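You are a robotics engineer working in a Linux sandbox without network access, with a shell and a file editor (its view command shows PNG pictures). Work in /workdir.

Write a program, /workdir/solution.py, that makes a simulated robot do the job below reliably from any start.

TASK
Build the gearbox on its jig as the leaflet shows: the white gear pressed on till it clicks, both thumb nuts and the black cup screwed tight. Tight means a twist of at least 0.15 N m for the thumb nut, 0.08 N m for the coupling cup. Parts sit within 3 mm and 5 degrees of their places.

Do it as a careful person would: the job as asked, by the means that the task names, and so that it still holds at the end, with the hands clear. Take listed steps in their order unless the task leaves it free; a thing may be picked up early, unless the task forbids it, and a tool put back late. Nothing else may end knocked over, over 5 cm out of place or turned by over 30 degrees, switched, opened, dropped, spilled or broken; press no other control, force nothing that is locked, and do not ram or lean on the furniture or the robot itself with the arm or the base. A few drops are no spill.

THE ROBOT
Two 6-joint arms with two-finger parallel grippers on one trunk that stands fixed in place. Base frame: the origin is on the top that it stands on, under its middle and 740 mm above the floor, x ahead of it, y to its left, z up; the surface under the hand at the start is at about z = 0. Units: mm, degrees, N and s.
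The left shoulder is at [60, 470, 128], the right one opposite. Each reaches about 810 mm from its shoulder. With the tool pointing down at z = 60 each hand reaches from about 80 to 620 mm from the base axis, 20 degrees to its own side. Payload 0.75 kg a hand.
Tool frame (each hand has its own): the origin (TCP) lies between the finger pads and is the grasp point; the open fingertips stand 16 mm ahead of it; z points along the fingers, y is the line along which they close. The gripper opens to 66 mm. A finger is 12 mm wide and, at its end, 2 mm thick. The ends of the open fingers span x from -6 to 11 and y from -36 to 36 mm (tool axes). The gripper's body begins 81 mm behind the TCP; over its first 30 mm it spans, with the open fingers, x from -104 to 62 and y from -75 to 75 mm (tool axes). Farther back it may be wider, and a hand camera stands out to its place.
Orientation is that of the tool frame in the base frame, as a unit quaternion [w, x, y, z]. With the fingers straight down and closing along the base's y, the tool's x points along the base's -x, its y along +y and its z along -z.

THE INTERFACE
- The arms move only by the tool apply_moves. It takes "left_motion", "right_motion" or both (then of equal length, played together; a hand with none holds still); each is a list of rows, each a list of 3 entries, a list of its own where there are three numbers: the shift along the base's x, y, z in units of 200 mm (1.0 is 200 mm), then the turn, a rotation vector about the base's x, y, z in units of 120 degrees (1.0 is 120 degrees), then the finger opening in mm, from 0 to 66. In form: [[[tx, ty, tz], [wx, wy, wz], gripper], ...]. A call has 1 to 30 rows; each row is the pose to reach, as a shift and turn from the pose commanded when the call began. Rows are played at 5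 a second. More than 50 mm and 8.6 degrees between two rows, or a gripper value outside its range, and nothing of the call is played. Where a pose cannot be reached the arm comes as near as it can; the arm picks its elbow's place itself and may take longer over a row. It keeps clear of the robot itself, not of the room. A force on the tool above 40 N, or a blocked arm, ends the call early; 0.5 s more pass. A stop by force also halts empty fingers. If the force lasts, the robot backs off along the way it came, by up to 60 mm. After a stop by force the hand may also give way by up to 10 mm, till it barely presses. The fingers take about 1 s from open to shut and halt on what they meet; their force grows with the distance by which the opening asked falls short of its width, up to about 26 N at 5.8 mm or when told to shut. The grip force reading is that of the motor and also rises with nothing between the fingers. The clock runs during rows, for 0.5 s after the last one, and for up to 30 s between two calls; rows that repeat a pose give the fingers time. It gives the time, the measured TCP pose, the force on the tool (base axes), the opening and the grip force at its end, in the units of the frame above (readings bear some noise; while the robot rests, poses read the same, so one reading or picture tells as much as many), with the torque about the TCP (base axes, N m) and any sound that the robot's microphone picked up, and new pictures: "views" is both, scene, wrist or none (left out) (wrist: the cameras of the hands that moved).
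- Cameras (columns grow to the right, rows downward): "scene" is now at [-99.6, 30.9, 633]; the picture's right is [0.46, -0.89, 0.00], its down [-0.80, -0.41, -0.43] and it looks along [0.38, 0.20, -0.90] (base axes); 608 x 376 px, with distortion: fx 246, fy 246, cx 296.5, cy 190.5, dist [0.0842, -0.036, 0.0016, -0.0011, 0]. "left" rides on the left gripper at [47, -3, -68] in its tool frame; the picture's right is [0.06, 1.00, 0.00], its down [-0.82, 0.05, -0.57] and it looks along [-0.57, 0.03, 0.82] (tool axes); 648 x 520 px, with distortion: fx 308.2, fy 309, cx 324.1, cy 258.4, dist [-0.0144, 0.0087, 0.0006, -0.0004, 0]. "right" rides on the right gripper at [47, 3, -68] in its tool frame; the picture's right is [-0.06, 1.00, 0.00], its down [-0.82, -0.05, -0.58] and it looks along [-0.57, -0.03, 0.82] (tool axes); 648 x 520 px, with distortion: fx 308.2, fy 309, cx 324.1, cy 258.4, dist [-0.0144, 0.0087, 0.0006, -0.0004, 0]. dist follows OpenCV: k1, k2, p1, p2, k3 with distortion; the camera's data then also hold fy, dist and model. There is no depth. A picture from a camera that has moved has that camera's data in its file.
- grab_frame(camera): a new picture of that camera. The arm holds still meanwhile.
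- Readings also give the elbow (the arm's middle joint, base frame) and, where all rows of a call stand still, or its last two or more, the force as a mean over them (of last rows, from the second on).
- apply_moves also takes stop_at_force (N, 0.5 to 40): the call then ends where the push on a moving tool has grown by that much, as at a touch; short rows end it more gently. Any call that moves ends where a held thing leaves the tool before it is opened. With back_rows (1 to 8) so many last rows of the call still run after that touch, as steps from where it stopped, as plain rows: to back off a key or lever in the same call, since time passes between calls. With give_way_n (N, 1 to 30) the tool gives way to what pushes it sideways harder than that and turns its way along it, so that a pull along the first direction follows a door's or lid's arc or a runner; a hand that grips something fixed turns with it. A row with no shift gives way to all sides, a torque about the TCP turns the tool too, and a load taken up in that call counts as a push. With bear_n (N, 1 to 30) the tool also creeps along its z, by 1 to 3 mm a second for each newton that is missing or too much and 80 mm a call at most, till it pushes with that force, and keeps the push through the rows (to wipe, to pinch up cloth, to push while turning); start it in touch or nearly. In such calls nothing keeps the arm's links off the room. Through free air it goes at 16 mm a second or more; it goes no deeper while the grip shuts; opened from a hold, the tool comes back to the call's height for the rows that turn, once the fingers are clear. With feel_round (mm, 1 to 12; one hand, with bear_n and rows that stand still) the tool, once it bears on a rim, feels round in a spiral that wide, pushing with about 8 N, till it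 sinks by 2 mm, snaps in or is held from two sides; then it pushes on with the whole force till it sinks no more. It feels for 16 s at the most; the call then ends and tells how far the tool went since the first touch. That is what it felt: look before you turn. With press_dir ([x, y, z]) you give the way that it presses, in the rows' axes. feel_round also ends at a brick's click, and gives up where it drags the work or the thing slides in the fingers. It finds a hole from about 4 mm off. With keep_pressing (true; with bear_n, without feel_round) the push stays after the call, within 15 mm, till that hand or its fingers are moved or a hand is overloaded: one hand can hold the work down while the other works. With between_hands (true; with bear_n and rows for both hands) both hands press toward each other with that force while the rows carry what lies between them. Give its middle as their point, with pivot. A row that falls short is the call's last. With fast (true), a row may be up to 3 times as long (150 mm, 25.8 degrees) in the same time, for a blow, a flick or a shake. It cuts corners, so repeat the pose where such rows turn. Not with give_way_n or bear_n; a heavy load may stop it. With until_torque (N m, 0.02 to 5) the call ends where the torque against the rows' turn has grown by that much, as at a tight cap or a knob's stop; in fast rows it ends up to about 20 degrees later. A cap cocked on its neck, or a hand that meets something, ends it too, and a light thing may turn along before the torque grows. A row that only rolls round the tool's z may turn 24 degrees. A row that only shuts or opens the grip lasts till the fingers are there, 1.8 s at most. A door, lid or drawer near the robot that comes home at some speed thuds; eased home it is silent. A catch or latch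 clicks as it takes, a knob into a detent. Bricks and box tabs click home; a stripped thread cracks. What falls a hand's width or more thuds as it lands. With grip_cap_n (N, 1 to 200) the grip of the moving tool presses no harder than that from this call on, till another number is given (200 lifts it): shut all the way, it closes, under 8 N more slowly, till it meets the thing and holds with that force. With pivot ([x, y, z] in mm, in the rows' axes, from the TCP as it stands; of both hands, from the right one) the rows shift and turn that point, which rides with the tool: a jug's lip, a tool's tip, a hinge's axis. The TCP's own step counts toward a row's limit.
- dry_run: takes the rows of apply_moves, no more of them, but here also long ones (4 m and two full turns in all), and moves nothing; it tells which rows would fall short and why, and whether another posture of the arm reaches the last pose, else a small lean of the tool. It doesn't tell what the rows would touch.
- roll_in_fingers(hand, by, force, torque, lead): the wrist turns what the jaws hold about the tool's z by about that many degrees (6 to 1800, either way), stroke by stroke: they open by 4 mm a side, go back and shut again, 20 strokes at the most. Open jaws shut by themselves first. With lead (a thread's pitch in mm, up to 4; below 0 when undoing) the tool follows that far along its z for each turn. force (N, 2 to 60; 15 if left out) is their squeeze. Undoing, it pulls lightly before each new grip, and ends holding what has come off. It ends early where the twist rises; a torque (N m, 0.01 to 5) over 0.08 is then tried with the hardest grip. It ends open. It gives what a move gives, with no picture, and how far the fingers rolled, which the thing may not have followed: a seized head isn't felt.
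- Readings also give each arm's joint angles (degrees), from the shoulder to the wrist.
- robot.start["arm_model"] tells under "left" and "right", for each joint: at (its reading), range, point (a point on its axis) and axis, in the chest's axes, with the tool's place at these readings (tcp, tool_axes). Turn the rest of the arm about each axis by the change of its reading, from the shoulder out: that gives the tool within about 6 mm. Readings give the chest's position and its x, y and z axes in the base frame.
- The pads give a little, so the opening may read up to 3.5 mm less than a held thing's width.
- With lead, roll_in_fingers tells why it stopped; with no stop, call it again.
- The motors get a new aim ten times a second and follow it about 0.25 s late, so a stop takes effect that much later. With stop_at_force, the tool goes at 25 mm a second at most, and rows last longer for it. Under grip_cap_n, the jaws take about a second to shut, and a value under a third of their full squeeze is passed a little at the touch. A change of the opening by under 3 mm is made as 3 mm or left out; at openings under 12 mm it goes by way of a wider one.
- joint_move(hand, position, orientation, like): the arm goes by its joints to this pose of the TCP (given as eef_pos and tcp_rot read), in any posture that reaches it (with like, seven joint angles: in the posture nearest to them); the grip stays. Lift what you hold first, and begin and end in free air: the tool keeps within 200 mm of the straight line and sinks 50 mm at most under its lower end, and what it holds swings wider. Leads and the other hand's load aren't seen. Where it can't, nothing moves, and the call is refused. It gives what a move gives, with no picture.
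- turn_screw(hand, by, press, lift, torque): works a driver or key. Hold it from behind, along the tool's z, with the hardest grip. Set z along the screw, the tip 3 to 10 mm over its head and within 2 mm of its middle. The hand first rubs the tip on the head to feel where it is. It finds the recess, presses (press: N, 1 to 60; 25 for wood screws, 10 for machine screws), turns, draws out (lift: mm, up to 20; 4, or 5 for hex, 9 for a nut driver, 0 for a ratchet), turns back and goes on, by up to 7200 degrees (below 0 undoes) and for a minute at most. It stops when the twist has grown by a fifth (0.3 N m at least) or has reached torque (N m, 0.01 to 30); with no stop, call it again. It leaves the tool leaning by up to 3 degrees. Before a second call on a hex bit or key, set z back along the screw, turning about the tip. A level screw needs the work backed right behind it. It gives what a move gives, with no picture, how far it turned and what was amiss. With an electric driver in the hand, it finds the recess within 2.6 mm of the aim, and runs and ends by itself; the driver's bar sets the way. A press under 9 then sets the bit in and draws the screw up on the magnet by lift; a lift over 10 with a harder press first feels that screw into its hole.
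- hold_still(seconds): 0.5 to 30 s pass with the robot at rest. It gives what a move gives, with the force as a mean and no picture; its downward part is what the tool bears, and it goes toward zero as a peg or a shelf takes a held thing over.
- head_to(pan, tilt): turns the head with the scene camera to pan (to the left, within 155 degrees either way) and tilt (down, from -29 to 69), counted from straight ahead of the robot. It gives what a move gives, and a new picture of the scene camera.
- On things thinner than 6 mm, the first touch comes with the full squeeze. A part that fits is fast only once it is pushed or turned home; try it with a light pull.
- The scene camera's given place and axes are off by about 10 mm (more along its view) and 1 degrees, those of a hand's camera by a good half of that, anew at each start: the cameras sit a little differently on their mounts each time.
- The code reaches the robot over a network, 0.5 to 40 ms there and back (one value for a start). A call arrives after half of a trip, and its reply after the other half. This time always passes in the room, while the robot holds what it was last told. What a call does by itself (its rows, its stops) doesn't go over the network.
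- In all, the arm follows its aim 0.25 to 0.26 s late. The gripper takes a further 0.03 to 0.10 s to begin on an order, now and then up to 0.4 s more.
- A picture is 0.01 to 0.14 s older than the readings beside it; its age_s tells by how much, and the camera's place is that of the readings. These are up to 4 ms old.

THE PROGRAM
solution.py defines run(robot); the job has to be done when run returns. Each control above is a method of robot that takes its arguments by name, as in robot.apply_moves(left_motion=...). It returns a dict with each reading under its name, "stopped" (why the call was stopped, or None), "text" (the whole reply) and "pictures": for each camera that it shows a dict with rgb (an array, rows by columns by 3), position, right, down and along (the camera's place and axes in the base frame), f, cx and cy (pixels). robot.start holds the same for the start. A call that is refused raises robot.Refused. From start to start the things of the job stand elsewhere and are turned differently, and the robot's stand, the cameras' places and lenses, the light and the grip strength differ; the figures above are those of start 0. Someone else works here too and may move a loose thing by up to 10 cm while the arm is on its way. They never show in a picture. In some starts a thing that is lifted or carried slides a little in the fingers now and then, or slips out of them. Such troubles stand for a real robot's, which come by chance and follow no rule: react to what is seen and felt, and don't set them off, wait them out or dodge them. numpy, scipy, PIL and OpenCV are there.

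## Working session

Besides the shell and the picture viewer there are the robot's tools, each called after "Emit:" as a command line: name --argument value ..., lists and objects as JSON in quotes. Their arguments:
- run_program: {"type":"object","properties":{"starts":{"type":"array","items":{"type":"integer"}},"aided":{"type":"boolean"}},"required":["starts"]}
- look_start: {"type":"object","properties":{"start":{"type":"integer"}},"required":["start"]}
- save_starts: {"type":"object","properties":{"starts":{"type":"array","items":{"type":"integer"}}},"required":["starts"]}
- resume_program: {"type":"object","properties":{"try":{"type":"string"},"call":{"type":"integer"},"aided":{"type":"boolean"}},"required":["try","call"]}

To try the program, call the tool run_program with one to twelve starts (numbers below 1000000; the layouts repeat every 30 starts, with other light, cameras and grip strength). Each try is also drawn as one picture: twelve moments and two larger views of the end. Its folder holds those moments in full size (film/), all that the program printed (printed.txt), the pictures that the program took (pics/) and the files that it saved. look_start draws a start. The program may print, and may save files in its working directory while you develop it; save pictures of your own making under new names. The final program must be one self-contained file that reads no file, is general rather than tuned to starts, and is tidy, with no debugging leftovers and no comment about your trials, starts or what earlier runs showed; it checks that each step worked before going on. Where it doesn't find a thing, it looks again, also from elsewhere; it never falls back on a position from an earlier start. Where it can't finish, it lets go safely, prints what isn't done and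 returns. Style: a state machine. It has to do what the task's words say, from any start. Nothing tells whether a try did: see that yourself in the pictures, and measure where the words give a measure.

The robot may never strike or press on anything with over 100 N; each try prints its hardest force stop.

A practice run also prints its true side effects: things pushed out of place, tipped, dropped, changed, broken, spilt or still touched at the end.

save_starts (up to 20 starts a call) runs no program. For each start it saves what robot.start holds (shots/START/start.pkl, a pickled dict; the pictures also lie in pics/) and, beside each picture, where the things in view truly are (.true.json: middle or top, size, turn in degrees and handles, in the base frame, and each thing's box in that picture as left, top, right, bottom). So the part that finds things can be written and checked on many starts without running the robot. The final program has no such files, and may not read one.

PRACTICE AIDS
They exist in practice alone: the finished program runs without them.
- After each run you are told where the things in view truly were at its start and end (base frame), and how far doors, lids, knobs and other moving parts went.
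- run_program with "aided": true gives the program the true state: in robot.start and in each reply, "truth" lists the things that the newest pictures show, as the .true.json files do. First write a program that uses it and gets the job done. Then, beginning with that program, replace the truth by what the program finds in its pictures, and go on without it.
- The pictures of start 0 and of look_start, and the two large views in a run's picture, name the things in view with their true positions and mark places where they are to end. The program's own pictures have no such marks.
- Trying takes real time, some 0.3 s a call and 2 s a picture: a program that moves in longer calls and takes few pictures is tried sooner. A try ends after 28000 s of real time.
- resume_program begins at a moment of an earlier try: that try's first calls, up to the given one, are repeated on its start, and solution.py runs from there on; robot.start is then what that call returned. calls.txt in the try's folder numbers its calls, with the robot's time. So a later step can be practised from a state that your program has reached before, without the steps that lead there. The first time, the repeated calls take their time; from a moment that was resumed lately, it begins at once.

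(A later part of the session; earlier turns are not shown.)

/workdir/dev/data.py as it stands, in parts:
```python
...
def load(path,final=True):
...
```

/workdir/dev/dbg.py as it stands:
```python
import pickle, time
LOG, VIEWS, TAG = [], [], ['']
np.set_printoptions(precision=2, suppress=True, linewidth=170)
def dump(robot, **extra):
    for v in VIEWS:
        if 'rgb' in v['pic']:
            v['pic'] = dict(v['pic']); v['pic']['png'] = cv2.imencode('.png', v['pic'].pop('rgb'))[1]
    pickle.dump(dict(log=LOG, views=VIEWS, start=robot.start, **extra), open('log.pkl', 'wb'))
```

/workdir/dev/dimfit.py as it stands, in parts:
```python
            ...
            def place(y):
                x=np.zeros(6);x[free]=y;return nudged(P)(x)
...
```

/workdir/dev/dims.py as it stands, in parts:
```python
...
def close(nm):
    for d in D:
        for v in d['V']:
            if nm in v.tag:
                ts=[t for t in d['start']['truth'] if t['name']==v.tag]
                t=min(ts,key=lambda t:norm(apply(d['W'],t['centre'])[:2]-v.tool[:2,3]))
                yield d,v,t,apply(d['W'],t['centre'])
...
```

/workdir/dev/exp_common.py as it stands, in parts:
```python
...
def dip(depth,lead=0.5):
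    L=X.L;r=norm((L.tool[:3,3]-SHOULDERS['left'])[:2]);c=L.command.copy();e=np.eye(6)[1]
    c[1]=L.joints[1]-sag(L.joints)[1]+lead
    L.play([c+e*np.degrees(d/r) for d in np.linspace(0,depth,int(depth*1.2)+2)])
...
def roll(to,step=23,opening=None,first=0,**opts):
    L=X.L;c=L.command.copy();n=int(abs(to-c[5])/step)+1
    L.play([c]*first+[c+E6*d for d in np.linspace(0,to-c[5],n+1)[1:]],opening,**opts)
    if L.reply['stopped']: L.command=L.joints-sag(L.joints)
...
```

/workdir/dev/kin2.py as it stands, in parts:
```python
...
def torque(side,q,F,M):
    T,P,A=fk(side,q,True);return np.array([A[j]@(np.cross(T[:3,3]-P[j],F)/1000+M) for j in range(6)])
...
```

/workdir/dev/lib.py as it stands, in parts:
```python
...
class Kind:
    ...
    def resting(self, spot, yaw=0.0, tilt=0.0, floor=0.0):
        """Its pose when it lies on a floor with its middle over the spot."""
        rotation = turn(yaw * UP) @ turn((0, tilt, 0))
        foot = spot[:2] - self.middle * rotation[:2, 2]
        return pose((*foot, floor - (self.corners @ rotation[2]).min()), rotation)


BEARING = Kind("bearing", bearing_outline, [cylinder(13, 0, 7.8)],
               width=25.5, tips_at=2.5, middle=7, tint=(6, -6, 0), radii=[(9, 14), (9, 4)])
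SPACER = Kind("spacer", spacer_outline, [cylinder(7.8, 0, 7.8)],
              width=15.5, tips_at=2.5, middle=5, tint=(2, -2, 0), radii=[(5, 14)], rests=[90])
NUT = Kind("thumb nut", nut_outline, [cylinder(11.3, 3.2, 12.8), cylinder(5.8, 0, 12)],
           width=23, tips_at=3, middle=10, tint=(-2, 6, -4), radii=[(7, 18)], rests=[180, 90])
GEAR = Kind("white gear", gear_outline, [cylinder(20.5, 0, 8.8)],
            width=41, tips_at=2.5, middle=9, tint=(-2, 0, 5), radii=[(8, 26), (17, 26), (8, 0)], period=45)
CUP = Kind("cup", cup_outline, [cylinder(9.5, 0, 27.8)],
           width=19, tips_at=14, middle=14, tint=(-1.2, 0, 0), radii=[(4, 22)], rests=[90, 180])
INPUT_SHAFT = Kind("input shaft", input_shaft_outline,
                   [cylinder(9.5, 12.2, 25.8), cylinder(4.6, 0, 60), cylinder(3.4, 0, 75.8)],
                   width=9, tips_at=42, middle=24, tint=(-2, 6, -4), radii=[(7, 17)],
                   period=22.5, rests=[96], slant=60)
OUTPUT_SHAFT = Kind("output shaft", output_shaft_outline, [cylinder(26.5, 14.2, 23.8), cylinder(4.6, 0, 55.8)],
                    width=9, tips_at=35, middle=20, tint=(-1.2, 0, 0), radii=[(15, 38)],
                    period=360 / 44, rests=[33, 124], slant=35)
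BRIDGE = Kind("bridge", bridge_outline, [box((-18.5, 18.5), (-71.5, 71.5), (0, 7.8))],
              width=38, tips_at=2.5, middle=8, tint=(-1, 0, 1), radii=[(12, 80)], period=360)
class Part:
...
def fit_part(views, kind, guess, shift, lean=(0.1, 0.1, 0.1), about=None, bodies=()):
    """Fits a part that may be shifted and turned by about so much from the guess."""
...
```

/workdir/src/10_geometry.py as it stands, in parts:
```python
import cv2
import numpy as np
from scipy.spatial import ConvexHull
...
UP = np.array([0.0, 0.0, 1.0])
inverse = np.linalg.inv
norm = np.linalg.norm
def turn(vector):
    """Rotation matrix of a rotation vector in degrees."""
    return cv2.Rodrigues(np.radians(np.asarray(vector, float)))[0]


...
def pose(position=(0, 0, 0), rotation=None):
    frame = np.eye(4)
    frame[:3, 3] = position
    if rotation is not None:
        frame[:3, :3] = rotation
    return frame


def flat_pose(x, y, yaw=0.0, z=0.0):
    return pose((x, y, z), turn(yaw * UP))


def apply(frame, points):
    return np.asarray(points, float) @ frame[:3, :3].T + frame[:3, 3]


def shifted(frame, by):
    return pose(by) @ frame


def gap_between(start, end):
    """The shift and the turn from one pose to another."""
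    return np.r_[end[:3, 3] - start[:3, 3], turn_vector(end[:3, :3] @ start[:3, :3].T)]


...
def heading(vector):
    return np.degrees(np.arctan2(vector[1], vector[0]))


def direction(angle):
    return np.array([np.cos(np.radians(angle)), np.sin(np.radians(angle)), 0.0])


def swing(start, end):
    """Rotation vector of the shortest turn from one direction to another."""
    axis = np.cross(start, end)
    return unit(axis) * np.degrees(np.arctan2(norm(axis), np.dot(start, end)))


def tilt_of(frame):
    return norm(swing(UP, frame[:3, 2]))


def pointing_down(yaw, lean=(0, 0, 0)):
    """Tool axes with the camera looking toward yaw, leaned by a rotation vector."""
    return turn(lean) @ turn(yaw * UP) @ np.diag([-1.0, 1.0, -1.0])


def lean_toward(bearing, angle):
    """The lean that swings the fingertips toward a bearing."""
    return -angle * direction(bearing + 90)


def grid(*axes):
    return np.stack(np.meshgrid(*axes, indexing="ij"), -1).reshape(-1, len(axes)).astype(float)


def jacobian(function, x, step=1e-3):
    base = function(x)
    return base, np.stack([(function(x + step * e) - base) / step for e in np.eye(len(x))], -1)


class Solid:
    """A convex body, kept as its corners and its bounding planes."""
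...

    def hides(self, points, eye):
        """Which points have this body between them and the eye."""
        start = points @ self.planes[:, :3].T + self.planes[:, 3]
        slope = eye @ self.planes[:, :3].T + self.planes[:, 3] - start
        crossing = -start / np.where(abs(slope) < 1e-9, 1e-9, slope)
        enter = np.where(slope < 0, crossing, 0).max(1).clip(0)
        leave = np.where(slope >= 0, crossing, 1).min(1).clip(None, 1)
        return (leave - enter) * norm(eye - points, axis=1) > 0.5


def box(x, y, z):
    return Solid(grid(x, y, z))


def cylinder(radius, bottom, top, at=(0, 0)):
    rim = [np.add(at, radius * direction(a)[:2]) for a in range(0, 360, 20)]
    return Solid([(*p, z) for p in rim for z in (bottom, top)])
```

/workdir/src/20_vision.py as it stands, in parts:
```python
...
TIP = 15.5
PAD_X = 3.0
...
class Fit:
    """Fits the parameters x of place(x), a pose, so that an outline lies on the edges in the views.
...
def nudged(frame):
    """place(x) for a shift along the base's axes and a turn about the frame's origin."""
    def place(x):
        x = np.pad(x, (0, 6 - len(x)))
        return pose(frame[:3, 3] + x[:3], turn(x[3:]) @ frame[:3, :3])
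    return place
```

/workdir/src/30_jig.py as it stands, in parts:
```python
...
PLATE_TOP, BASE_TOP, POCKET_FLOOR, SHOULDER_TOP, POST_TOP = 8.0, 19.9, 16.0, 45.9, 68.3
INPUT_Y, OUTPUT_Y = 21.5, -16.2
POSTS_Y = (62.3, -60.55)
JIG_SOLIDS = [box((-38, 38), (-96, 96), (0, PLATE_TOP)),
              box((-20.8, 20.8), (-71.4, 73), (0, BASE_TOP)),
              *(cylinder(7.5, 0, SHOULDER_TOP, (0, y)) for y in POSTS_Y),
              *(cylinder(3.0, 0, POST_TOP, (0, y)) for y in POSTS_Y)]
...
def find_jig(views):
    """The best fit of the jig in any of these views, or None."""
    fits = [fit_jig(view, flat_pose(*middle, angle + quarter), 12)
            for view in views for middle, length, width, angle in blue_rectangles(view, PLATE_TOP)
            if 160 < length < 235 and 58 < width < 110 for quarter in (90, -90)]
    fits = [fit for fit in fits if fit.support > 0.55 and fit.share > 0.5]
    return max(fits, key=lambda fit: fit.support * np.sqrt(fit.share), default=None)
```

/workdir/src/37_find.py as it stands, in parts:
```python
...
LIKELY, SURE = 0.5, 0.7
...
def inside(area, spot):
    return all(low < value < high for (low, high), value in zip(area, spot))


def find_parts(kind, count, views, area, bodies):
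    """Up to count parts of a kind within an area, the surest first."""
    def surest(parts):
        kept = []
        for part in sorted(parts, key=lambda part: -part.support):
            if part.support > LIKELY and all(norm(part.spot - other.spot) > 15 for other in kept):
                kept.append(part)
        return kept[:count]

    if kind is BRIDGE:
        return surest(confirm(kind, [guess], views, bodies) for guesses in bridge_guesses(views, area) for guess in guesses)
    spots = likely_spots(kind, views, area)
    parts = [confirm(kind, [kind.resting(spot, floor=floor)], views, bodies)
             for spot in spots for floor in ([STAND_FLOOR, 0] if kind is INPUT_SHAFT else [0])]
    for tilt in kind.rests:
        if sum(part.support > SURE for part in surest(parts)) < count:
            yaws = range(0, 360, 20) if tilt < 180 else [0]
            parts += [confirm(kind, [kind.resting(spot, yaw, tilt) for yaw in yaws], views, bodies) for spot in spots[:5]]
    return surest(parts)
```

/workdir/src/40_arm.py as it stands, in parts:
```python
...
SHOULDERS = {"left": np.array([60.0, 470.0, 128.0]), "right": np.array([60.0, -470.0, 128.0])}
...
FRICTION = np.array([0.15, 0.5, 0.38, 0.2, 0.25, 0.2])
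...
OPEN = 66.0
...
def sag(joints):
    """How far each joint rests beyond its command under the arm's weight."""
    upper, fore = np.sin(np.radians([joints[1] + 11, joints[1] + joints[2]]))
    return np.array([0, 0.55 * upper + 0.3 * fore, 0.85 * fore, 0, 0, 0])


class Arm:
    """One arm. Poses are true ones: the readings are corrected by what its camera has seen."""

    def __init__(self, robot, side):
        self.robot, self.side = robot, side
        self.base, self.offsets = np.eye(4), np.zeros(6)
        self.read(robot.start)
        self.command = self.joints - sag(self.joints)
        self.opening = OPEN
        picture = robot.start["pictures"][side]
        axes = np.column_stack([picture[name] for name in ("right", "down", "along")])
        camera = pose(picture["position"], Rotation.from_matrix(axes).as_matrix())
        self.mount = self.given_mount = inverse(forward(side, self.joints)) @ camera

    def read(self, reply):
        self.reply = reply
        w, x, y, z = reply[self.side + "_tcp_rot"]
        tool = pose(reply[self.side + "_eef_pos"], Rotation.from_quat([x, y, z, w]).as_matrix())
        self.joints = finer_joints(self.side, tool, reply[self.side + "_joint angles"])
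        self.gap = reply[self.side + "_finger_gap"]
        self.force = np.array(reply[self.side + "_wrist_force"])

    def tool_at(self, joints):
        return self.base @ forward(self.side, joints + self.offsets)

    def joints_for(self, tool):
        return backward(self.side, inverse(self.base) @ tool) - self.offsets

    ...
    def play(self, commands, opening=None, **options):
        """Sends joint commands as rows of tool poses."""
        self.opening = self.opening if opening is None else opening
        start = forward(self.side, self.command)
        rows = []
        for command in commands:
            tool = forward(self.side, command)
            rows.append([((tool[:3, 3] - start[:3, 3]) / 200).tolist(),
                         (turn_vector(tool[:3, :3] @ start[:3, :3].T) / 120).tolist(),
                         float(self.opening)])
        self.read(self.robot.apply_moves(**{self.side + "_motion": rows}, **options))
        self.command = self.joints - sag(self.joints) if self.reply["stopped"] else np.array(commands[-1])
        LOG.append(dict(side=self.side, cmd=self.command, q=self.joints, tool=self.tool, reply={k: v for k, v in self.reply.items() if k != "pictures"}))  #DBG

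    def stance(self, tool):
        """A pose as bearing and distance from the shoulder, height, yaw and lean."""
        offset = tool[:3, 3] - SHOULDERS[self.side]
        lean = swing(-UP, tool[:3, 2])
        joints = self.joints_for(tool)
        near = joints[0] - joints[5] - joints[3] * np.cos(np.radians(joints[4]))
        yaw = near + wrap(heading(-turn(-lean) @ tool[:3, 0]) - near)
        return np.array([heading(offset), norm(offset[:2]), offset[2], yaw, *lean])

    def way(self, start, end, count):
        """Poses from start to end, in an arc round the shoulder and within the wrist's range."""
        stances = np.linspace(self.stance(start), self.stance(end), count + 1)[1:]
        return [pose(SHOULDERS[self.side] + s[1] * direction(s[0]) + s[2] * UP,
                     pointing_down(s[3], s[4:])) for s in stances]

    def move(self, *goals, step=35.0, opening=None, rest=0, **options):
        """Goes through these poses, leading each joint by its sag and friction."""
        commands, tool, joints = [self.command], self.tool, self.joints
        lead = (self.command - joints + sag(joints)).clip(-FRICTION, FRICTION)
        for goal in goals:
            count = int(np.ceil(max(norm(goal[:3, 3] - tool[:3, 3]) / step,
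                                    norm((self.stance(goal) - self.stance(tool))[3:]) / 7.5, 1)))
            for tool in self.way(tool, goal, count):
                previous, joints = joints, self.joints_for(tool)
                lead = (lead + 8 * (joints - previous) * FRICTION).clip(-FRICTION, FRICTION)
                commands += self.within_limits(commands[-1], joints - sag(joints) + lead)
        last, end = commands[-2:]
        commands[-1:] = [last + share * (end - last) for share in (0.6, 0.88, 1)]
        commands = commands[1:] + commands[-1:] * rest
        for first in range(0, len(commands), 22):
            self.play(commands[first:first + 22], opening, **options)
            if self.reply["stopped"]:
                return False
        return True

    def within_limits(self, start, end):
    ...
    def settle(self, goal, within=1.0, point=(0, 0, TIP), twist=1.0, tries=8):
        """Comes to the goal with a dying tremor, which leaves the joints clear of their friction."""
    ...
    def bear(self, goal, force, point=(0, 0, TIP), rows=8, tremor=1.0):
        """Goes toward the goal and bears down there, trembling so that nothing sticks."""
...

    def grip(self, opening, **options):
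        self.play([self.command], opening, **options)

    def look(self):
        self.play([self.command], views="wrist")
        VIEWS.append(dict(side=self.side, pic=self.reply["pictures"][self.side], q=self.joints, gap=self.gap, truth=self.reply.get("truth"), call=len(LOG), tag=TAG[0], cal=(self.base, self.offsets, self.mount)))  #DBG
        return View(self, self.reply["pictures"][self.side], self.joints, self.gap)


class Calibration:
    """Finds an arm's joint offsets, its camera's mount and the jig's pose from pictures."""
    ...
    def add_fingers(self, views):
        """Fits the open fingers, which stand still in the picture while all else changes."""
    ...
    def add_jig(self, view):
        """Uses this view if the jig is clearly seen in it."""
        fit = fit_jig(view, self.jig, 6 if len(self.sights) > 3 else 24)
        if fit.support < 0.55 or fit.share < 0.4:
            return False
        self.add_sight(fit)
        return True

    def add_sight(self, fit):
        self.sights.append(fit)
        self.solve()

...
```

```bash
cd /workdir && python - <<'E'
s=open('src/10_geometry.py').read()
s=s.replace('''    def hides(self''','''    def distance(self, points):
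        """How far each point is outside, at least."""
        return (points @ self.planes[:, :3].T + self.planes[:, 3]).max(1)

    def hides(self''')
open('src/10_geometry.py','w').write(s)

s=open('src/40_arm.py').read()
s=s.replace('''class Arm:''','''class Setback(Exception):
    """Something went otherwise than planned."""


class Arm:''')
s=s.replace("        self.base, self.offsets = np.eye(4), np.zeros(6)\n","        self.base, self.offsets, self.heard = np.eye(4), np.zeros(6), \"\"\n")
s=s.replace('''        self.force = np.array(reply[self.side + "_wrist_force"])
''','''        self.heard += reply.get("heard") or ""
        self.force = np.array(reply[self.side + "_wrist_force"])  #DBG
''')
a=s.index('        self.read(self.robot.apply_moves');b=s.index('    def stance')
s=s[:a]+'''        self.read(self.robot.apply_moves(**{self.side + "_motion": rows}, **options))
        stopped = self.reply["stopped"]
        astray = stopped or "out of reach" in self.reply["text"]
        self.command = self.joints - sag(self.joints) if astray or "bear_n" in options else np.array(commands[-1])
        record(self)  #DBG
        if stopped and "torque grew" not in stopped:
            raise Setback(stopped)

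'''+s[b:]
s=s.replace('''            self.play(commands[first:first + 22], opening, **options)
            if self.reply["stopped"]:
                return False
        return True
''','''            self.play(commands[first:first + 22], opening)
''').replace("opening=None, rest=0, **options):","opening=None, rest=0):")
s=s.replace('''            if self.reply["stopped"]:
                return False
''','')
s=s.replace('''    def grip(self, opening, **options):
        self.play([self.command], opening, **options)
''','''    def dip(self, depth):
        """Lowers the tool with the shoulder alone, so that it keeps its aim."""
        angle = np.degrees(depth / norm((self.tool[:3, 3] - SHOULDERS[self.side])[:2]))
        commands = np.tile(self.command, (int(1.2 * depth) + 2, 1))
        commands[:, 1] = (self.joints - sag(self.joints) + FRICTION)[1] + np.linspace(0, angle, len(commands))
        self.play(commands)

    def scribble(self, aim, point, reach, rows):
        """Rubs a point of the tool round the aim in widening loops while it bears down lightly."""
        wanted = self.joints_for(shifted(self.tool, (*(aim - apply(self.tool, point))[:2], 0)))
        levers = norm(jacobian(lambda q: apply(self.tool_at(q), point), wanted)[1][:2], axis=0)
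        centre = wanted - sag(wanted)
        size, phase = reach * np.linspace(0.1, 1.7, rows).clip(0, 1), np.arange(rows) * 2 * np.pi / 5.3
        loops = np.tile(centre, (rows, 1))
        loops[:, 0] += np.sin(phase) * ((size + 0.8) / levers[0] + FRICTION[0])
        loops[:, 4] += np.cos(phase) * ((size + 0.3) / levers[4] + FRICTION[4])
        loops[:, 5] += np.sin(0.62 * phase) * (0.25 * size + FRICTION[5])
        self.play([centre, centre, *loops, centre], bear_n=1, press_dir=[0, 0, -1])

    def twist(self, angle, pitch=0.0, **options):
        """Turns the tool round the line between its pads, following a thread of this pitch."""
        pivot, lead = self.tool @ pose((PAD_X, 0, 0)), self.command - self.joints
        angles = np.linspace(0, angle, int(abs(angle) / 23) + 2)[1:]
        self.play([self.joints_for(pivot @ flat_pose(0, 0, a, pitch * a / 360) @ pose((-PAD_X, 0, 0))) + lead
                   for a in angles], fast=True, **options)

    def grip(self, opening, force=200):
        self.play([self.command], opening, grip_cap_n=force)
''')
open('src/40_arm.py','w').write(s)

open('src/50_plan.py','w').write('''# ---------------------------------------------------------------- planning

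ROBOT_BODIES = [(pose(), [cylinder(48, 0, 90), cylinder(35, 0, 650)]),
                *((pose((*shoulder[:2], 0)), [cylinder(100, 0, 12), cylinder(66, 0, 190)])
                  for shoulder in SHOULDERS.values())]
STAND_SOLIDS = [box((-20, 20), (-100, 22), (0, 14))]
STEEPEST = 40


def hand_points(gap):
    """Points on the outside of the fingers, the camera and the gripper's body, in the tool's frame."""
    tip, root = grid((-1, 4.5, 10), (0, 2), [TIP]), grid((-29, -2, 25), (6, 36), [-60])
    finger = np.linspace(tip, root, 20).reshape(-1, 3) + (0, gap / 2, 0)
    return np.vstack([finger, finger * (1, -1, 1), grid((-35, 0, 30), np.arange(-75, 76, 15), (-81, -111)),
                      grid((40, 62), (-21, 0, 21), (-62, -100)), grid((-105, -70), (-21, 0, 21), (-96, -116))])


def clearance(points, bodies):
    return min(solid.distance(apply(inverse(frame), points)).min() for frame, solids in bodies for solid in solids)


def headroom(points, bodies):
    """How far these points are above the bench and the bodies, each ringed by a slope."""
    needed = np.zeros(len(points))
    for frame, solids in bodies:
        for solid in solids:
            heights = apply(frame, solid.corners)[:, 2]
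            level = apply(inverse(frame), points * (1, 1, 0) + heights.mean() * UP)
            needed = np.maximum(needed, heights.max() - 1.5 * (solid.distance(level) - 25).clip(0))
    return (points[:, 2] - needed).min()


def back_wall(foot):
    """The leaflets lean back along the far side of the bench."""
    return pose((foot, 0, 0)), [Solid(np.vstack([grid((0, 400), (-999, 999), [0]), grid((135, 400), (-999, 999), [270])]))]


def pitched(yaw, pitch):
    """Tool axes that are leaned about the line along which the fingers close."""
    return pointing_down(yaw, lean_toward(yaw, pitch))


def slant_of(held):
    """The angle between the fingers and the axis of a part, given its pose in the tool's frame."""
    return 180 - tilt_of(held)


def grasp_axes(part):
    """The tool axes with which the fingers would close level and square on a part."""
    if part.kind is BRIDGE:
        yaws, pitches = heading(part.pose[:3, 1]) + np.array([0, 180]), range(-30, 31, 5)
    elif abs(part.pose[2, 2]) < 0.99:
        yaws, pitches = heading(part.pose[:3, 2]) + np.array([0, 180]), range(-48, 49, 3)
    else:
        yaws, pitches = range(0, 360, 15), range(-40, 41, 10)
    return [pitched(yaw, pitch) for yaw in yaws for pitch in pitches]


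def grasp_pose(part, axes):
    kind = part.kind
    depth = min(8.0, (kind.height - kind.tips_at) / 2)
    tool = pose(apply(part.pose, (kind.tips_at + depth) * UP) - axes @ (PAD_X, 0, TIP - depth), axes)
    floor = apply(part.pose, kind.corners)[:, 2].min()
    return shifted(tool, UP * max(0.0, floor + 1.5 - apply(tool, hand_points(kind.width)[:6])[:, 2].min()))


def carrying(kind, held, target, yaw):
    """The tool pose that brings a held part to a target; a round part leaves the yaw free."""
    if kind is BRIDGE:
        return target @ inverse(held)
    axes = pointing_down(yaw)
    axes = turn(swing(axes @ held[:3, 2], target[:3, 2])) @ axes
    return pose(target[:3, 3] - axes @ held[:3, 3], axes)


def viewpoint(arm, target, axes, distance):
    """The tool pose from which the camera sees the target ahead of the fingers."""
    return pose(target - axes @ (arm.mount[:3, 3] + distance * np.array([-0.25, 0, 0.97])), axes)


def awkwardness(arm, tool, gap, bodies):
    """A cost for a tool pose that grows as the room round the hand shrinks and the joints near their ends."""
    if not (arm.reaches(tool) and arm.reaches(shifted(tool, 35 * UP))):
        return np.inf
    points = apply(tool, hand_points(gap))
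    room = clearance(points, bodies)
    if room < 0.5 or points[240:, 2].min() < 8:
        return np.inf
    return 2 * max(0.0, 8 - room) + 0.2 * max(0.0, 20 - room) + abs(arm.joints_for(tool)[5]) / 100


def cheapest(options, trouble):
    """The option with the least cost, from (cost, option) pairs."""
    cost, option = min(options, key=lambda pair: pair[0], default=(np.inf, None))
    if cost == np.inf:
        raise Setback(trouble)
    return option
''')

open('src/60_job.py','w').write('''# ---------------------------------------------------------------- the job

class Step:
    """A part and its seat on the jig.

    Each gate is a height over the seat at which the part meets a hole or a pin, with the height
    under which it has surely gone through. A threaded part has a pitch and a torque.
    """

    def __init__(self, name, kind, y, z, gates, pitch=0.0, torque=0.0):
        self.name, self.kind, self.seat = name, kind, pose((0, y, z))
        self.gates, self.pitch, self.torque = gates, pitch, torque


STEPS = [
    Step("lower output bearing", BEARING, OUTPUT_Y, 16, [(4, 2.6)]),
    Step("lower input bearing", BEARING, INPUT_Y, 16, [(4, 2.6)]),
    Step("output shaft", OUTPUT_SHAFT, OUTPUT_Y, 13, [(11, 4)]),
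    Step("input shaft", INPUT_SHAFT, INPUT_Y, 13, [(12.5, 4)]),
    Step("bridge", BRIDGE, np.mean(POSTS_Y), 46, [(43, 39), (22.3, 13)]),
    Step("first thumb nut", NUT, POSTS_Y[0], 54, [(14.3, 10)], pitch=1.0, torque=0.2),
    Step("second thumb nut", NUT, POSTS_Y[1], 54, [(14.3, 10)], pitch=1.0, torque=0.2),
    Step("upper output bearing", BEARING, OUTPUT_Y, 54, [(16, 10), (4, 2.6)]),
    Step("upper input bearing", BEARING, INPUT_Y, 54, [(35, 30), (19, 13), (4, 2.6)]),
    Step("spacer", SPACER, INPUT_Y, 62, [(27, 22), (11, 5)]),
    Step("white gear", GEAR, INPUT_Y, 70, [(19, 7)]),
    Step("black cup", CUP, INPUT_Y, 79, [(10, 7.5)], pitch=1.25, torque=0.12),
]
BENCH = ((0, 620), (-320, 700))
PARKED = {"left": pose((300, 540, 260), pointing_down(-30)), "right": pose((330, -470, 260), pointing_down(30))}
# Views of the bench: place, yaw and pitch of the tool.
BENCH_VIEWS = {
    "left": [((380, 470, 280), 70, 0), ((430, 530, 280), 0, -10), ((400, 330, 280), 0, -10),
             ((400, 140, 250), -35, 0), ((330, 190, 300), -90, 0), ((210, 150, 280), -130, 0),
             ((240, 370, 280), -170, 0), ((350, 610, 300), -90, -5), ((330, 400, 310), -90, 0)],
    "right": [((420, -310, 290), 45, 0), ((330, -330, 280), 90, 0), ((190, -240, 280), 130, 0),
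              ((290, -110, 280), 90, 10), ((400, -180, 250), 45, 0), ((300, -130, 280), -50, -5)]}
# Views of the jig: the tool's yaw, the bearing and size of its lean, and the least distance.
JIG_VIEWS = {
    "left": [(-170, 0, 0, 215), (-130, -100, 16, 225), (-90, -40, -13, 240), (-90, -90, 8, 200),
             (-40, -85, -14, 215), (0, -30, 16, 210), (40, 40, -5, 220)],
    "right": [(70, 70, 28, 400), (130, 95, 42, 320), (10, 45, 42, 320), (-40, 80, 45, 260),
              (-70, 85, 42, 240)]}


class Job:
    """The state machine. Each state is a method that returns the next state, or None at the end."""

    def __init__(self, robot):
        self.robot = robot
        self.left, self.right = Arm(robot, "left"), Arm(robot, "right")
        self.arm = self.right
        self.jig = None
        self.steps, self.loose, self.fitted, self.stands = list(STEPS), [], [], []
        self.part, self.held, self.fastened = None, None, False
        self.visits = Counter()

    def run(self):
        state = self.survey
        while state:
            self.visits[state] += 1
            if self.visits[state] > 10:
                break
            note(self, state)  #DBG
            try:
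                state = state()
            except (Setback, self.robot.Refused) as setback:
                print(f"{self.step.name}: {setback}")
                say("SETBACK", setback)  #DBG
                state = self.recover
        self.finish()

    # ---- what is known

    @property
    def step(self):
        return self.steps[0]

    @property
    def seat(self):
        return self.jig @ self.step.seat

    def things(self):
        """Everything on the bench but the part that is being worked on."""
        return [(self.jig, JIG_SOLIDS), *self.stands,
                *(part.body for part in self.fitted + self.loose if part is not self.part)]

    def obstacles(self, spot):
        """What a hand at this spot has to keep clear of."""
        near = [body for body in self.things() if norm(body[0][:2, 3] - spot[:2]) < 260]
        return [*near, *ROBOT_BODIES, back_wall(max(self.jig[0, 3] + 155, spot[0] + 22))]

    def missing(self, kind):
        return sum(step.kind is kind for step in self.steps) - sum(part.kind is kind for part in self.loose)

    def take_stock(self, views, area):
        """Replaces what is known of the loose parts in an area by what these views show."""
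        self.part = None
        self.loose = [part for part in self.loose if not inside(area, part.spot)]
        hiding = [(self.jig, JIG_SOLIDS), *(part.body for part in self.fitted), *ROBOT_BODIES]
        for kind in dict.fromkeys(step.kind for step in self.steps):
            if self.missing(kind):
                self.loose += find_parts(kind, self.missing(kind), views, area, hiding, self.loose + self.fitted)
        self.stands = self.stands or [(pose((*part.spot[:2], 0), self.jig[:3, :3]), STAND_SOLIDS)
                                      for part in self.loose if part.kind is INPUT_SHAFT]
        for part in self.loose: say(" have", *versus(self, part))  #DBG

    def look_at_jig(self):
        """A view whose pose is corrected by where it shows the jig."""
        view = self.arm.look()
        bodies = [part.body for part in self.fitted]
        bodies.append((self.part.pose if self.held is None else view.tool @ self.held, self.part.kind.solids))
        spread = np.array([0.7, 0.7, 0.4, 0.15, 0.15, 0.2]) * (1 if self.arm is self.left else 4)
        reaches = (3, 2, 1.5) if self.arm is self.left else (6, 4, 3, 2, 1.5)
        fit = Fit([view], jig_outline, nudged(self.jig), spread, reaches, None, JIG_SOLIDS, bodies)
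        if fit.support > 0.45:
            view.correction = self.jig @ inverse(fit.pose)
        say(" jig", fit.x, fit.support, fit.share)  #DBG
        return view

    def check_hold(self, view):
        """Makes sure that the part is between the fingers and sees how it lies there."""
        kind = self.part.kind
        if not kind.width - 4 < self.arm.gap < kind.width + 3:
            raise Setback(f"the fingers stand at {self.arm.gap} mm")
        fit = fit_part([view], kind, view.tool @ self.held, (4, 1, 0.5), (1, 7, 2), view.tool @ pose((PAD_X, 0, TIP - 4)))
        say(" held", self.arm.gap, fit.x, fit.support, fit.share, *versus(self, Part(kind, fit.pose))); keep(fit)  #DBG
        if fit.support > LIKELY:
            self.held = inverse(view.tool) @ fit.pose

    # ---- moving about

    def use(self, arm):
        """Lets this arm have the bench."""
        if arm is not self.arm:
            self.travel(PARKED[self.arm.side])
            self.arm = arm

    def travel(self, goal, opening=None):
        """Goes to the goal, lifting the hand and what it holds over everything on the way."""
        arm = self.arm
        points = hand_points(arm.opening)
        if self.held is not None:
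            points = np.vstack([points, apply(self.held, self.part.kind.corners)])
        change = arm.stance(goal) - arm.stance(arm.tool)
        count = int(max(norm(goal[:3, 3] - arm.tool[:3, 3]) / 25, norm(change[3:]) / 7)) + 1
        bodies = [] if self.jig is None else self.things()
        if self.part and self.held is None:
            bodies.append(self.part.body)
        arm.move(*(shifted(tool, UP * max(0.0, 18 - headroom(apply(tool, points), bodies)))
                   for tool in [arm.tool, *arm.way(arm.tool, goal, count)]), goal, opening=opening)

    def look_from(self, tool):
        self.travel(tool, OPEN)
        return self.arm.look()

    def look_over_bench(self, arm, turned=0):
        self.use(arm)
        tools = [pose(place, pitched(yaw + turned, pitch)) for place, yaw, pitch in BENCH_VIEWS[arm.side]]
        return [self.look_from(tool) for tool in tools if arm.reaches(tool)]

    def calibrate(self, views, jig):
        """Finds the errors of the arm in use from more views of the jig, and gives the jig's pose."""
        arm, calibration = self.arm, Calibration(self.arm, jig)
        calibration.add_fingers(views)
        calibration.add_sight(find_jig(views))
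        for yaw, bearing, lean, least in JIG_VIEWS[arm.side]:
            target, axes = apply(calibration.jig, BASE_TOP * UP), pointing_down(yaw, lean_toward(bearing, lean))
            tools = [viewpoint(arm, target, axes, distance) for distance in range(least, 500, 20)]
            for tool in [tool for tool in tools if arm.reaches(tool)][:1]:
                views.append(self.look_from(tool))
                calibration.add_jig(views[-1])
        calibration.add_fingers(views)
        say(" cal", len(calibration.sights), calibration.fingers is not None, calibration.miss, calibration.x)  #DBG
        if len(calibration.sights) < 4:
            raise Setback("the jig isn't seen clearly")
        return calibration.jig

    def grasp(self, axes, opening):
        """Closes the fingers on the part, coming from just above it."""
        arm, part = self.arm, self.part
        grasp = grasp_pose(part, axes)
        above = self.poised(grasp, 5)
        arm.move(above, opening=opening, rest=2)
        arm.settle(above, 2.0, tries=3)
        if norm(above[:3, 3] - grasp[:3, 3]) > 12:
            arm.move(grasp @ pose(-3 * UP), step=8)
        if not arm.settle(grasp, 0.9, tries=5) and norm(gap_between(grasp, arm.tool)[:3]) > 3:
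            raise Setback("the fingers don't get down beside the part")
        say(" grasp", gap_between(grasp, arm.tool))  #DBG
        arm.grip(0)
        self.held = inverse(arm.tool) @ part.pose
        self.held[1, 3] = 0
        self.loose = [other for other in self.loose if other is not part]

    def poised(self, grasp, margin):
        """The grasp drawn back until the fingertips are that far from the part."""
        nearest = apply(inverse(grasp) @ self.part.pose, self.part.kind.corners)[:, 2].min()
        return grasp @ pose((nearest - TIP - margin) * UP)

    def let_go(self):
        arm = self.arm
        self.part.pose, self.held = arm.tool @ self.held, None
        arm.grip(self.part.kind.width + 8)
        arm.move(self.poised(arm.tool, 8), step=8)

    def seating(self, held):
        """Costs and yaws of the ways for the left hand to fit a part that it holds like this."""
        kind, obstacles = self.step.kind, self.obstacles(self.seat[:3, 3])
        tools = {yaw: carrying(kind, held, shifted(self.seat, 5 * UP), yaw) for yaw in range(-180, 180, 30)}
        return [(awkwardness(self.left, tool, kind.width + 8, obstacles) - tool[1, 0], yaw) for yaw, tool in tools.items()]

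    def fits_as_held(self, arm, held):
        return arm is self.left and slant_of(held) <= self.step.kind.slant and min(self.seating(held))[0] < np.inf

    def grasps(self, part, arms):
        """Costs and (part, arm, tool axes, opening) of the ways to take a part."""
        self.part, kind = part, part.kind
        obstacles = [*self.obstacles(part.spot), part.body]
        for axes in grasp_axes(part):
            tool = grasp_pose(part, axes)
            slant = slant_of(inverse(tool) @ part.pose)
            for arm in arms:
                detour = 15 * (arm is self.right or slant > kind.slant) + 0.15 * slant + max(0.0, slant - STEEPEST)
                for opening in (kind.width + 16, kind.width + 8):
                    yield awkwardness(arm, tool, opening, obstacles) + detour, (part, arm, axes, opening)

    # ---- the states

    def survey(self):
        """Measures both arms against the jig and finds the parts."""
        self.right.base = np.eye(4)
        seen = []
        for arm in (self.left, self.right):
            views = self.look_over_bench(arm, 10 * (self.visits[self.survey] - 1))
            first = find_jig(views)
            if first is None:
                raise Setback("the jig isn't in view")
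            jig = self.calibrate(views, flat_pose(*first.pose[:2, 3], heading(first.pose[:3, 0])))
            self.jig = jig if arm is self.left else self.jig
            arm.base = self.jig @ inverse(jig)
            seen += views
        self.use(self.left)
        self.take_stock(seen, BENCH)
        self.surveyed = True
        return self.pick

    def search(self):
        """Looks round the spot where the part was last, and then over the whole bench."""
        if self.part:
            spot, self.part = self.part.spot * (1, 1, 0), None
            arm = min((self.left, self.right), key=lambda a: norm(spot - SHOULDERS[a.side]) - 100 * (a is self.arm))
            self.use(arm)
            bearing, obstacles = heading(spot - SHOULDERS[arm.side]), self.obstacles(spot)
            views = []
            for yaw in bearing + np.array([-135, -45, 45, 135]):
                tools = [viewpoint(arm, spot, pointing_down(yaw, lean_toward(bearing, lean)), 270)
                         for lean in (0, 15, -15, 30, -30)]
                views += map(self.look_from, [tool for tool in tools if awkwardness(arm, tool, OPEN, obstacles) < 5][:1])
            self.take_stock(views, [(value - 160, value + 160) for value in spot[:2]])
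        if not any(part.kind is self.step.kind for part in self.loose):
            self.visits["bench"] += 1
            if self.visits["bench"] > 3:
                print(f"{self.step.name}: not found")
                return None
            turned = 15 * (-1) ** self.visits["bench"] * self.visits["bench"]
            self.take_stock(self.look_over_bench(self.right, turned) + self.look_over_bench(self.left, turned), BENCH)
        return self.pick

    def pick(self):
        """Takes the part for this step, after a close look at it."""
        parts = [part for part in self.loose if part.kind is self.step.kind]
        if not parts:
            self.part = None
            return self.search
        part, arm, axes, opening = cheapest(
            [(cost + 60 * max(0.0, SURE - part.support), grasp)
             for part in parts for cost, grasp in self.grasps(part, (self.left, self.right))], "no hand gets at the part")
        self.part = part
        self.use(arm)
        say(" plan", arm.side, arm.stance(grasp_pose(part, axes)), opening, *versus(self, part))  #DBG
        self.travel(self.poised(grasp_pose(part, axes), 25), OPEN)
        view = arm.look()
        turned = 0.1 if len(grasp_axes(part)) > 100 else 6
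        guesses = [part.pose @ flat_pose(0, 0, spin) for spin in ((0, 180) if part.kind is BRIDGE else [0])]
        fits = [fit_part([view], part.kind, guess, (8, 8, 0.5), (0.5, 0.5, turned), bodies=self.things()) for guess in guesses]
        fit = max(fits, key=lambda fit: fit.support + 0.08 * (fit is fits[0]))
        say(" close", [(f.x, round(f.support, 2)) for f in fits], *versus(self, Part(part.kind, fit.pose))); keep(fit)  #DBG
        if fit.support < LIKELY:
            print(f"{self.step.name}: the part isn't where it was")
            return self.search
        part.pose = fit.pose
        self.grasp(min(grasp_axes(part), key=lambda other: norm(other - axes)), opening)
        arm.move(shifted(arm.tool, 20 * UP), step=8)
        self.check_hold(arm.look())
        return self.fit if self.fits_as_held(arm, self.held) else self.set_down

    def set_down(self):
        """Lays the held part on a free spot, as upright as it can be, for the left hand to take."""
        arm, kind, held = self.arm, self.part.kind, self.held
        spots = grid(np.arange(170, 400, 15), np.arange(-60, 500, 15), [6])
        room = np.min([solid.distance(apply(inverse(frame), spots))
                       for frame, solids in self.things() + ROBOT_BODIES for solid in solids], axis=0)
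        strain = sum(abs(norm(spots - SHOULDERS[a.side], axis=1) - 400).clip(120) for a in (arm, self.left))
        merit = room.clip(None, kind.radius + 45) - 0.5 * strain - 0.05 * norm(spots - arm.tool[:3, 3], axis=1)
        pitch = min(range(-STEEPEST, STEEPEST + 1), key=lambda pitch: tilt_of(pitched(0, pitch) @ held[:3, :3]))
        options = []
        for rank, spot in enumerate(spots[np.argsort(-merit)[:12]]):
            obstacles = self.obstacles(spot)
            for yaw in range(0, 360, 15):
                tool = pose(spot, pitched(yaw, pitch))
                lowest = apply(tool, np.vstack([apply(held, kind.corners), hand_points(kind.width)]))[:, 2].min()
                tool = shifted(tool, (0.7 - lowest) * UP)
                body = apply(tool @ held, np.linspace(kind.corners, np.roll(kind.corners, 2, 0), 9).reshape(-1, 3))
                crowding = 0.5 * max(0.0, 25 - clearance(body, obstacles))
                options.append((awkwardness(arm, tool, kind.width + 16, obstacles) + crowding + 0.2 * rank, tool))
        tool = cheapest(options, "there is no room to lay the part down")
        say(" down", arm.stance(tool), tool[:3, 3], tilt_of(tool @ held))  #DBG
        self.travel(shifted(tool, 8 * UP))
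        arm.settle(shifted(tool, 4 * UP), 1.5, tries=3)
        arm.dip(apply(arm.tool, TIP * UP)[2] - apply(tool, TIP * UP)[2])
        self.let_go()
        self.loose.append(self.part)
        if tilt_of(self.part.pose) > 8:
            return self.search
        self.part.pose = kind.resting(self.part.spot, heading(self.part.pose[:3, 0]))
        return self.pick

    def fit(self):
        """Carries the part over its seat, feels it through each gate and lets go."""
        arm, step = self.left, self.step
        yaw = cheapest(self.seating(self.held), "the hand doesn't get at the seat")
        seat = self.seat

        def over(height):
            return carrying(step.kind, self.held, shifted(seat, height * UP), yaw)

        def height():
            return (arm.tool @ self.held - seat)[2, 3]

        self.travel(over(step.gates[0][0] + 10))
        arm.settle(over(step.gates[0][0] + 7), 2.0, tries=3)
        view = self.look_at_jig()
        self.check_hold(view)
        if slant_of(self.held) > step.kind.slant + 10:
            return self.set_down
        seat, foot = inverse(view.correction) @ seat, self.held[:3, 3]
        for entry, through in step.gates:
            if height() > entry + 2:
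                arm.settle(over(entry + 2.5), 0.7, foot, 0.3 if step.kind is BRIDGE else 2, tries=5)
                say(" over", entry, gap_between(seat, arm.tool @ self.held))  #DBG
                arm.dip(3.5)
                say(" dip ", gap_between(seat, arm.tool @ self.held), arm.force)  #DBG
            for reach in (1.0, 1.6, 2.2, 2.8, 3.4):
                if height() < through:
                    break
                if height() < entry - 3:
                    arm.scribble(apply(arm.tool, foot), foot, 0, 12)
                else:
                    arm.scribble(seat[:3, 3], foot, reach, 24)
                say(" scr ", gap_between(seat, arm.tool @ self.held), arm.force)  #DBG
            if height() > through + 1:
                raise Setback("the part doesn't go down")
        self.let_go()
        return self.check

    def check(self):
        """Sees from two sides whether the part sits in its place."""
        arm, step, seat = self.left, self.step, self.seat
        arm.move(pose(seat[:3, 3] + (step.kind.height + 60) * UP, pointing_down(arm.stance(arm.tool)[3])), opening=OPEN)
        views = [self.look_at_jig()]
        self.travel(viewpoint(arm, seat[:3, 3], pitched(-20, 20), 175))
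        views.append(self.look_at_jig())
        fits = [fit_part(views, step.kind, shifted(seat, lift * UP), (2, 2, 3), (5, 5, 0.5), bodies=self.things())
                for lift in np.arange(0, step.gates[0][0] + 2, 2.5)]
        fit = max(fits, key=lambda fit: fit.support)
        self.part.pose = fit.pose
        *aside, high = (fit.pose - seat)[:3, 3]
        say(" check", gap_between(seat, fit.pose)[:3], tilt_of(fit.pose), fit.support, fit.share, *versus(self, self.part)); keep(fit)  #DBG
        if fit.support < LIKELY:
            print(f"{step.name}: the part isn't at its seat")
            return self.search
        in_line = norm(aside) < 2 and tilt_of(fit.pose) < 7
        if in_line and not self.fastened and high < step.gates[-1][1] + 1 and (step.pitch or step.kind is GEAR):
            return self.screw if step.pitch else self.press
        if in_line and high < 1.4:
            self.fitted.append(Part(step.kind, seat))
            self.steps.pop(0)
            self.part, self.fastened, arm.heard = None, False, ""
            self.visits.clear()
            return self.pick if self.steps else None
        print(f"{step.name}: {high:.1f} mm high, {norm(aside):.1f} mm aside, {tilt_of(fit.pose):.0f} degrees askew")
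        if self.fastened:
            return self.screw if step.pitch else self.press
        self.loose.append(self.part)
        return self.pick

    def press(self):
        """Pushes the gear home with the fingertips, harder and harder until it clicks."""
        arm, tips = self.left, (4, 0, TIP)

        def over(height):
            axes = pointing_down(-90)
            return pose(apply(self.seat, (GEAR.height + height) * UP) - axes @ tips, axes)

        self.travel(over(14), 20)
        arm.settle(over(5), 0.8, tips, 3)
        for force in (8, 14, 20, 24, 28, 32):
            if "snap" in arm.heard:
                break
            arm.bear(over(1.5), force, tips)
            say(" press", force, gap_between(over(0), arm.tool), arm.force, arm.heard)  #DBG
        arm.bear(over(3), 0, tips, rows=3)
        arm.move(over(25), step=10)
        self.fastened = "snap" in arm.heard
        return self.check

    def hold_gear(self):
        """Keeps the input shaft from turning, with the right hand on the white gear."""
        arm, gear = self.right, apply(self.seat, -3.5 * UP)
        shoulder = apply(arm.base, SHOULDERS["right"])
        bearing = heading(gear - shoulder) + np.interp(norm((gear - shoulder)[:2]), (720, 800), (20, 4))

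        def toward(short, pitch=70):
            axes = pointing_down(bearing + 180, lean_toward(bearing, pitch))
            return pose(gear - short * direction(bearing) - axes @ (4, 0, TIP), axes)

        self.travel(shifted(self.left.tool, (0, 60, 40)))
        self.arm = arm
        try:
            self.travel(shifted(toward(80, 60), 90 * UP), OPEN)
            arm.move(shifted(toward(40), 25 * UP), step=10)
            gear = apply(inverse(self.look_at_jig().correction), gear)
            arm.settle(shifted(toward(25), 3 * UP), 2, tries=3)
            short = next((short for short in range(12) if arm.joints_for(toward(short))[1] < 69), 12)
            arm.settle(toward(short + 6), 2, tries=2)
            arm.settle(toward(short), 1.5, tries=5)
            arm.grip(0, 15)
            say(" hold", short, gap_between(toward(short), arm.tool), arm.joints, arm.gap)  #DBG
        finally:
            self.arm = self.left
        if not GEAR.width - 7 < arm.gap < GEAR.width + 3:
            raise Setback("the right hand has missed the gear")

    def free_gear(self):
        arm = self.right
        if norm(arm.tool[:3, 3] - self.jig[:3, 3]) < 250:
            arm.grip(OPEN)
            back = arm.tool @ pose(-35 * UP)
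            arm.move(shifted(back, 10 * UP), step=10)
            arm.move(shifted(back @ pose(-40 * UP), 70 * UP), PARKED["right"])

    def screw(self):
        """Turns the part down its thread, stroke by stroke, until it twice withstands the torque."""
        arm, step, kind = self.left, self.step, self.step.kind
        height = self.part.pose[2, 3] - self.seat[2, 3]
        axes = pointing_down(heading(self.seat[:3, 3] - SHOULDERS["left"]) + 155)

        def wound_back(height):
            return pose(apply(self.seat, (max(height, 0) + kind.tips_at) * UP) - axes @ (PAD_X, 0, TIP), axes)

        if kind is CUP:
            self.hold_gear()
        self.travel(wound_back(height + kind.height), kind.width + 12)
        arm.settle(wound_back(height + kind.height), 2, twist=5, tries=3)
        stops = 0
        for stroke in range(14):
            arm.settle(wound_back(height), 1.2, twist=5, tries=4)
            arm.grip(0)
            if not kind.width - 4 < arm.gap < kind.width + 3:
                break
            start = arm.joints[5]
            arm.twist(155 - start, step.pitch, until_torque=step.torque)
            turned = arm.joints[5] - start
            height -= step.pitch * turned / 360
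            stops = 0 if not arm.reply["stopped"] else stops + 1 if turned < 90 else 1
            say(" stroke", turned, height, arm.gap, apply(inverse(self.seat) @ arm.tool, (PAD_X, 0, TIP)), arm.reply["left_moment"], arm.force, arm.reply["stopped"], arm.heard)  #DBG
            arm.grip(kind.width + 7)
            if stops == 2:
                break
            arm.twist(-155 - arm.joints[5])
        arm.move(shifted(arm.tool, 45 * UP), step=8)
        self.free_gear()
        self.fastened = stops == 2
        return self.check

    def recover(self):
        """Backs off after a setback and goes on from what is still in hand."""
        arm = self.arm
        if self.held is not None and abs(arm.gap - self.part.kind.width) > 4:
            self.part.pose, self.held = self.part.kind.resting(arm.tool[:3, 3]), None
        if self.held is None:
            arm.grip(min(max(arm.opening, arm.gap + 8), OPEN))
        arm.move(shifted(arm.tool, 30 * UP), step=8)
        if not self.surveyed:
            return self.survey
        if self.held is not None:
            return self.fit if self.fits_as_held(arm, self.held) else self.set_down
        if self.part and norm((self.part.pose - self.seat)[:2, 3]) < 15:
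            self.free_gear()
            return self.check
        return self.search

    def finish(self):
        """Lays down what is still held, takes the hands clear and tells what is left."""
        endings = [self.set_down] if self.held is not None else []
        if self.jig is not None and self.arm is self.left:
            endings.append(self.free_gear)
        for ending in [*endings, lambda: self.travel(PARKED[self.arm.side])]:
            try:
                ending()
            except (Setback, self.robot.Refused) as setback:
                print(setback)
        print("Not done: " + ", ".join(step.name for step in self.steps) if self.steps else "The gearbox is built.")


def run(robot):
    return debug(robot)  #DBG
    Job(robot).run()
''')
s=open('src/60_job.py').read()
s=s.replace("        self.jig = None\n","        self.jig, self.surveyed = None, False\n")
open('src/60_job.py','w').write(s)
s=open('src/10_geometry.py').read()
s=s.replace("import cv2\n","from collections import Counter\n\nimport cv2\n",1)
open('src/10_geometry.py','w').write(s)
s=open('src/37_find.py').read()
s=s.replace("def find_parts(kind, count, views, area, bodies):","def find_parts(kind, count, views, area, bodies, known):").replace("within an area, the surest first.","in or next to an area, other than the known ones.")
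s=s.replace("all(norm(part.spot - other.spot) > 15 for other in kept)","all(norm((part.spot - other.spot)[:2]) > 15 for other in kept + known)")
s=s.replace("    if kind is BRIDGE:\n        return surest","    area = [(low - 20, high + 20) for low, high in area]\n    if kind is BRIDGE:\n        return surest")
open('src/37_find.py','w').write(s)
E
cat >> dev/dbg.py <<'E'
NAMES={'bearing':'sealed bearing','input shaft':'input shaft','output shaft':'geared output shaft','bridge':'bearing bridge','spacer':'gear spacer','thumb nut':'thumb nut','white gear':'drive gear','cup':'coupling cup'}
OUT=[];FIRST=[0];STATES={};START=[None]
def say(*a):
    if not OUT: OUT.append(open('out.txt','w'))
    print(f'[{len(LOG)+FIRST[0]}]',*[round(float(x),2) if isinstance(x,float) else x for x in a],file=OUT[0],flush=True)
def record(arm):
    r=arm.reply;LOG.append(dict(side=arm.side,cmd=arm.command,q=arm.joints,tool=arm.tool,reply={k:v for k,v in r.items() if k not in("pictures","truth")}))
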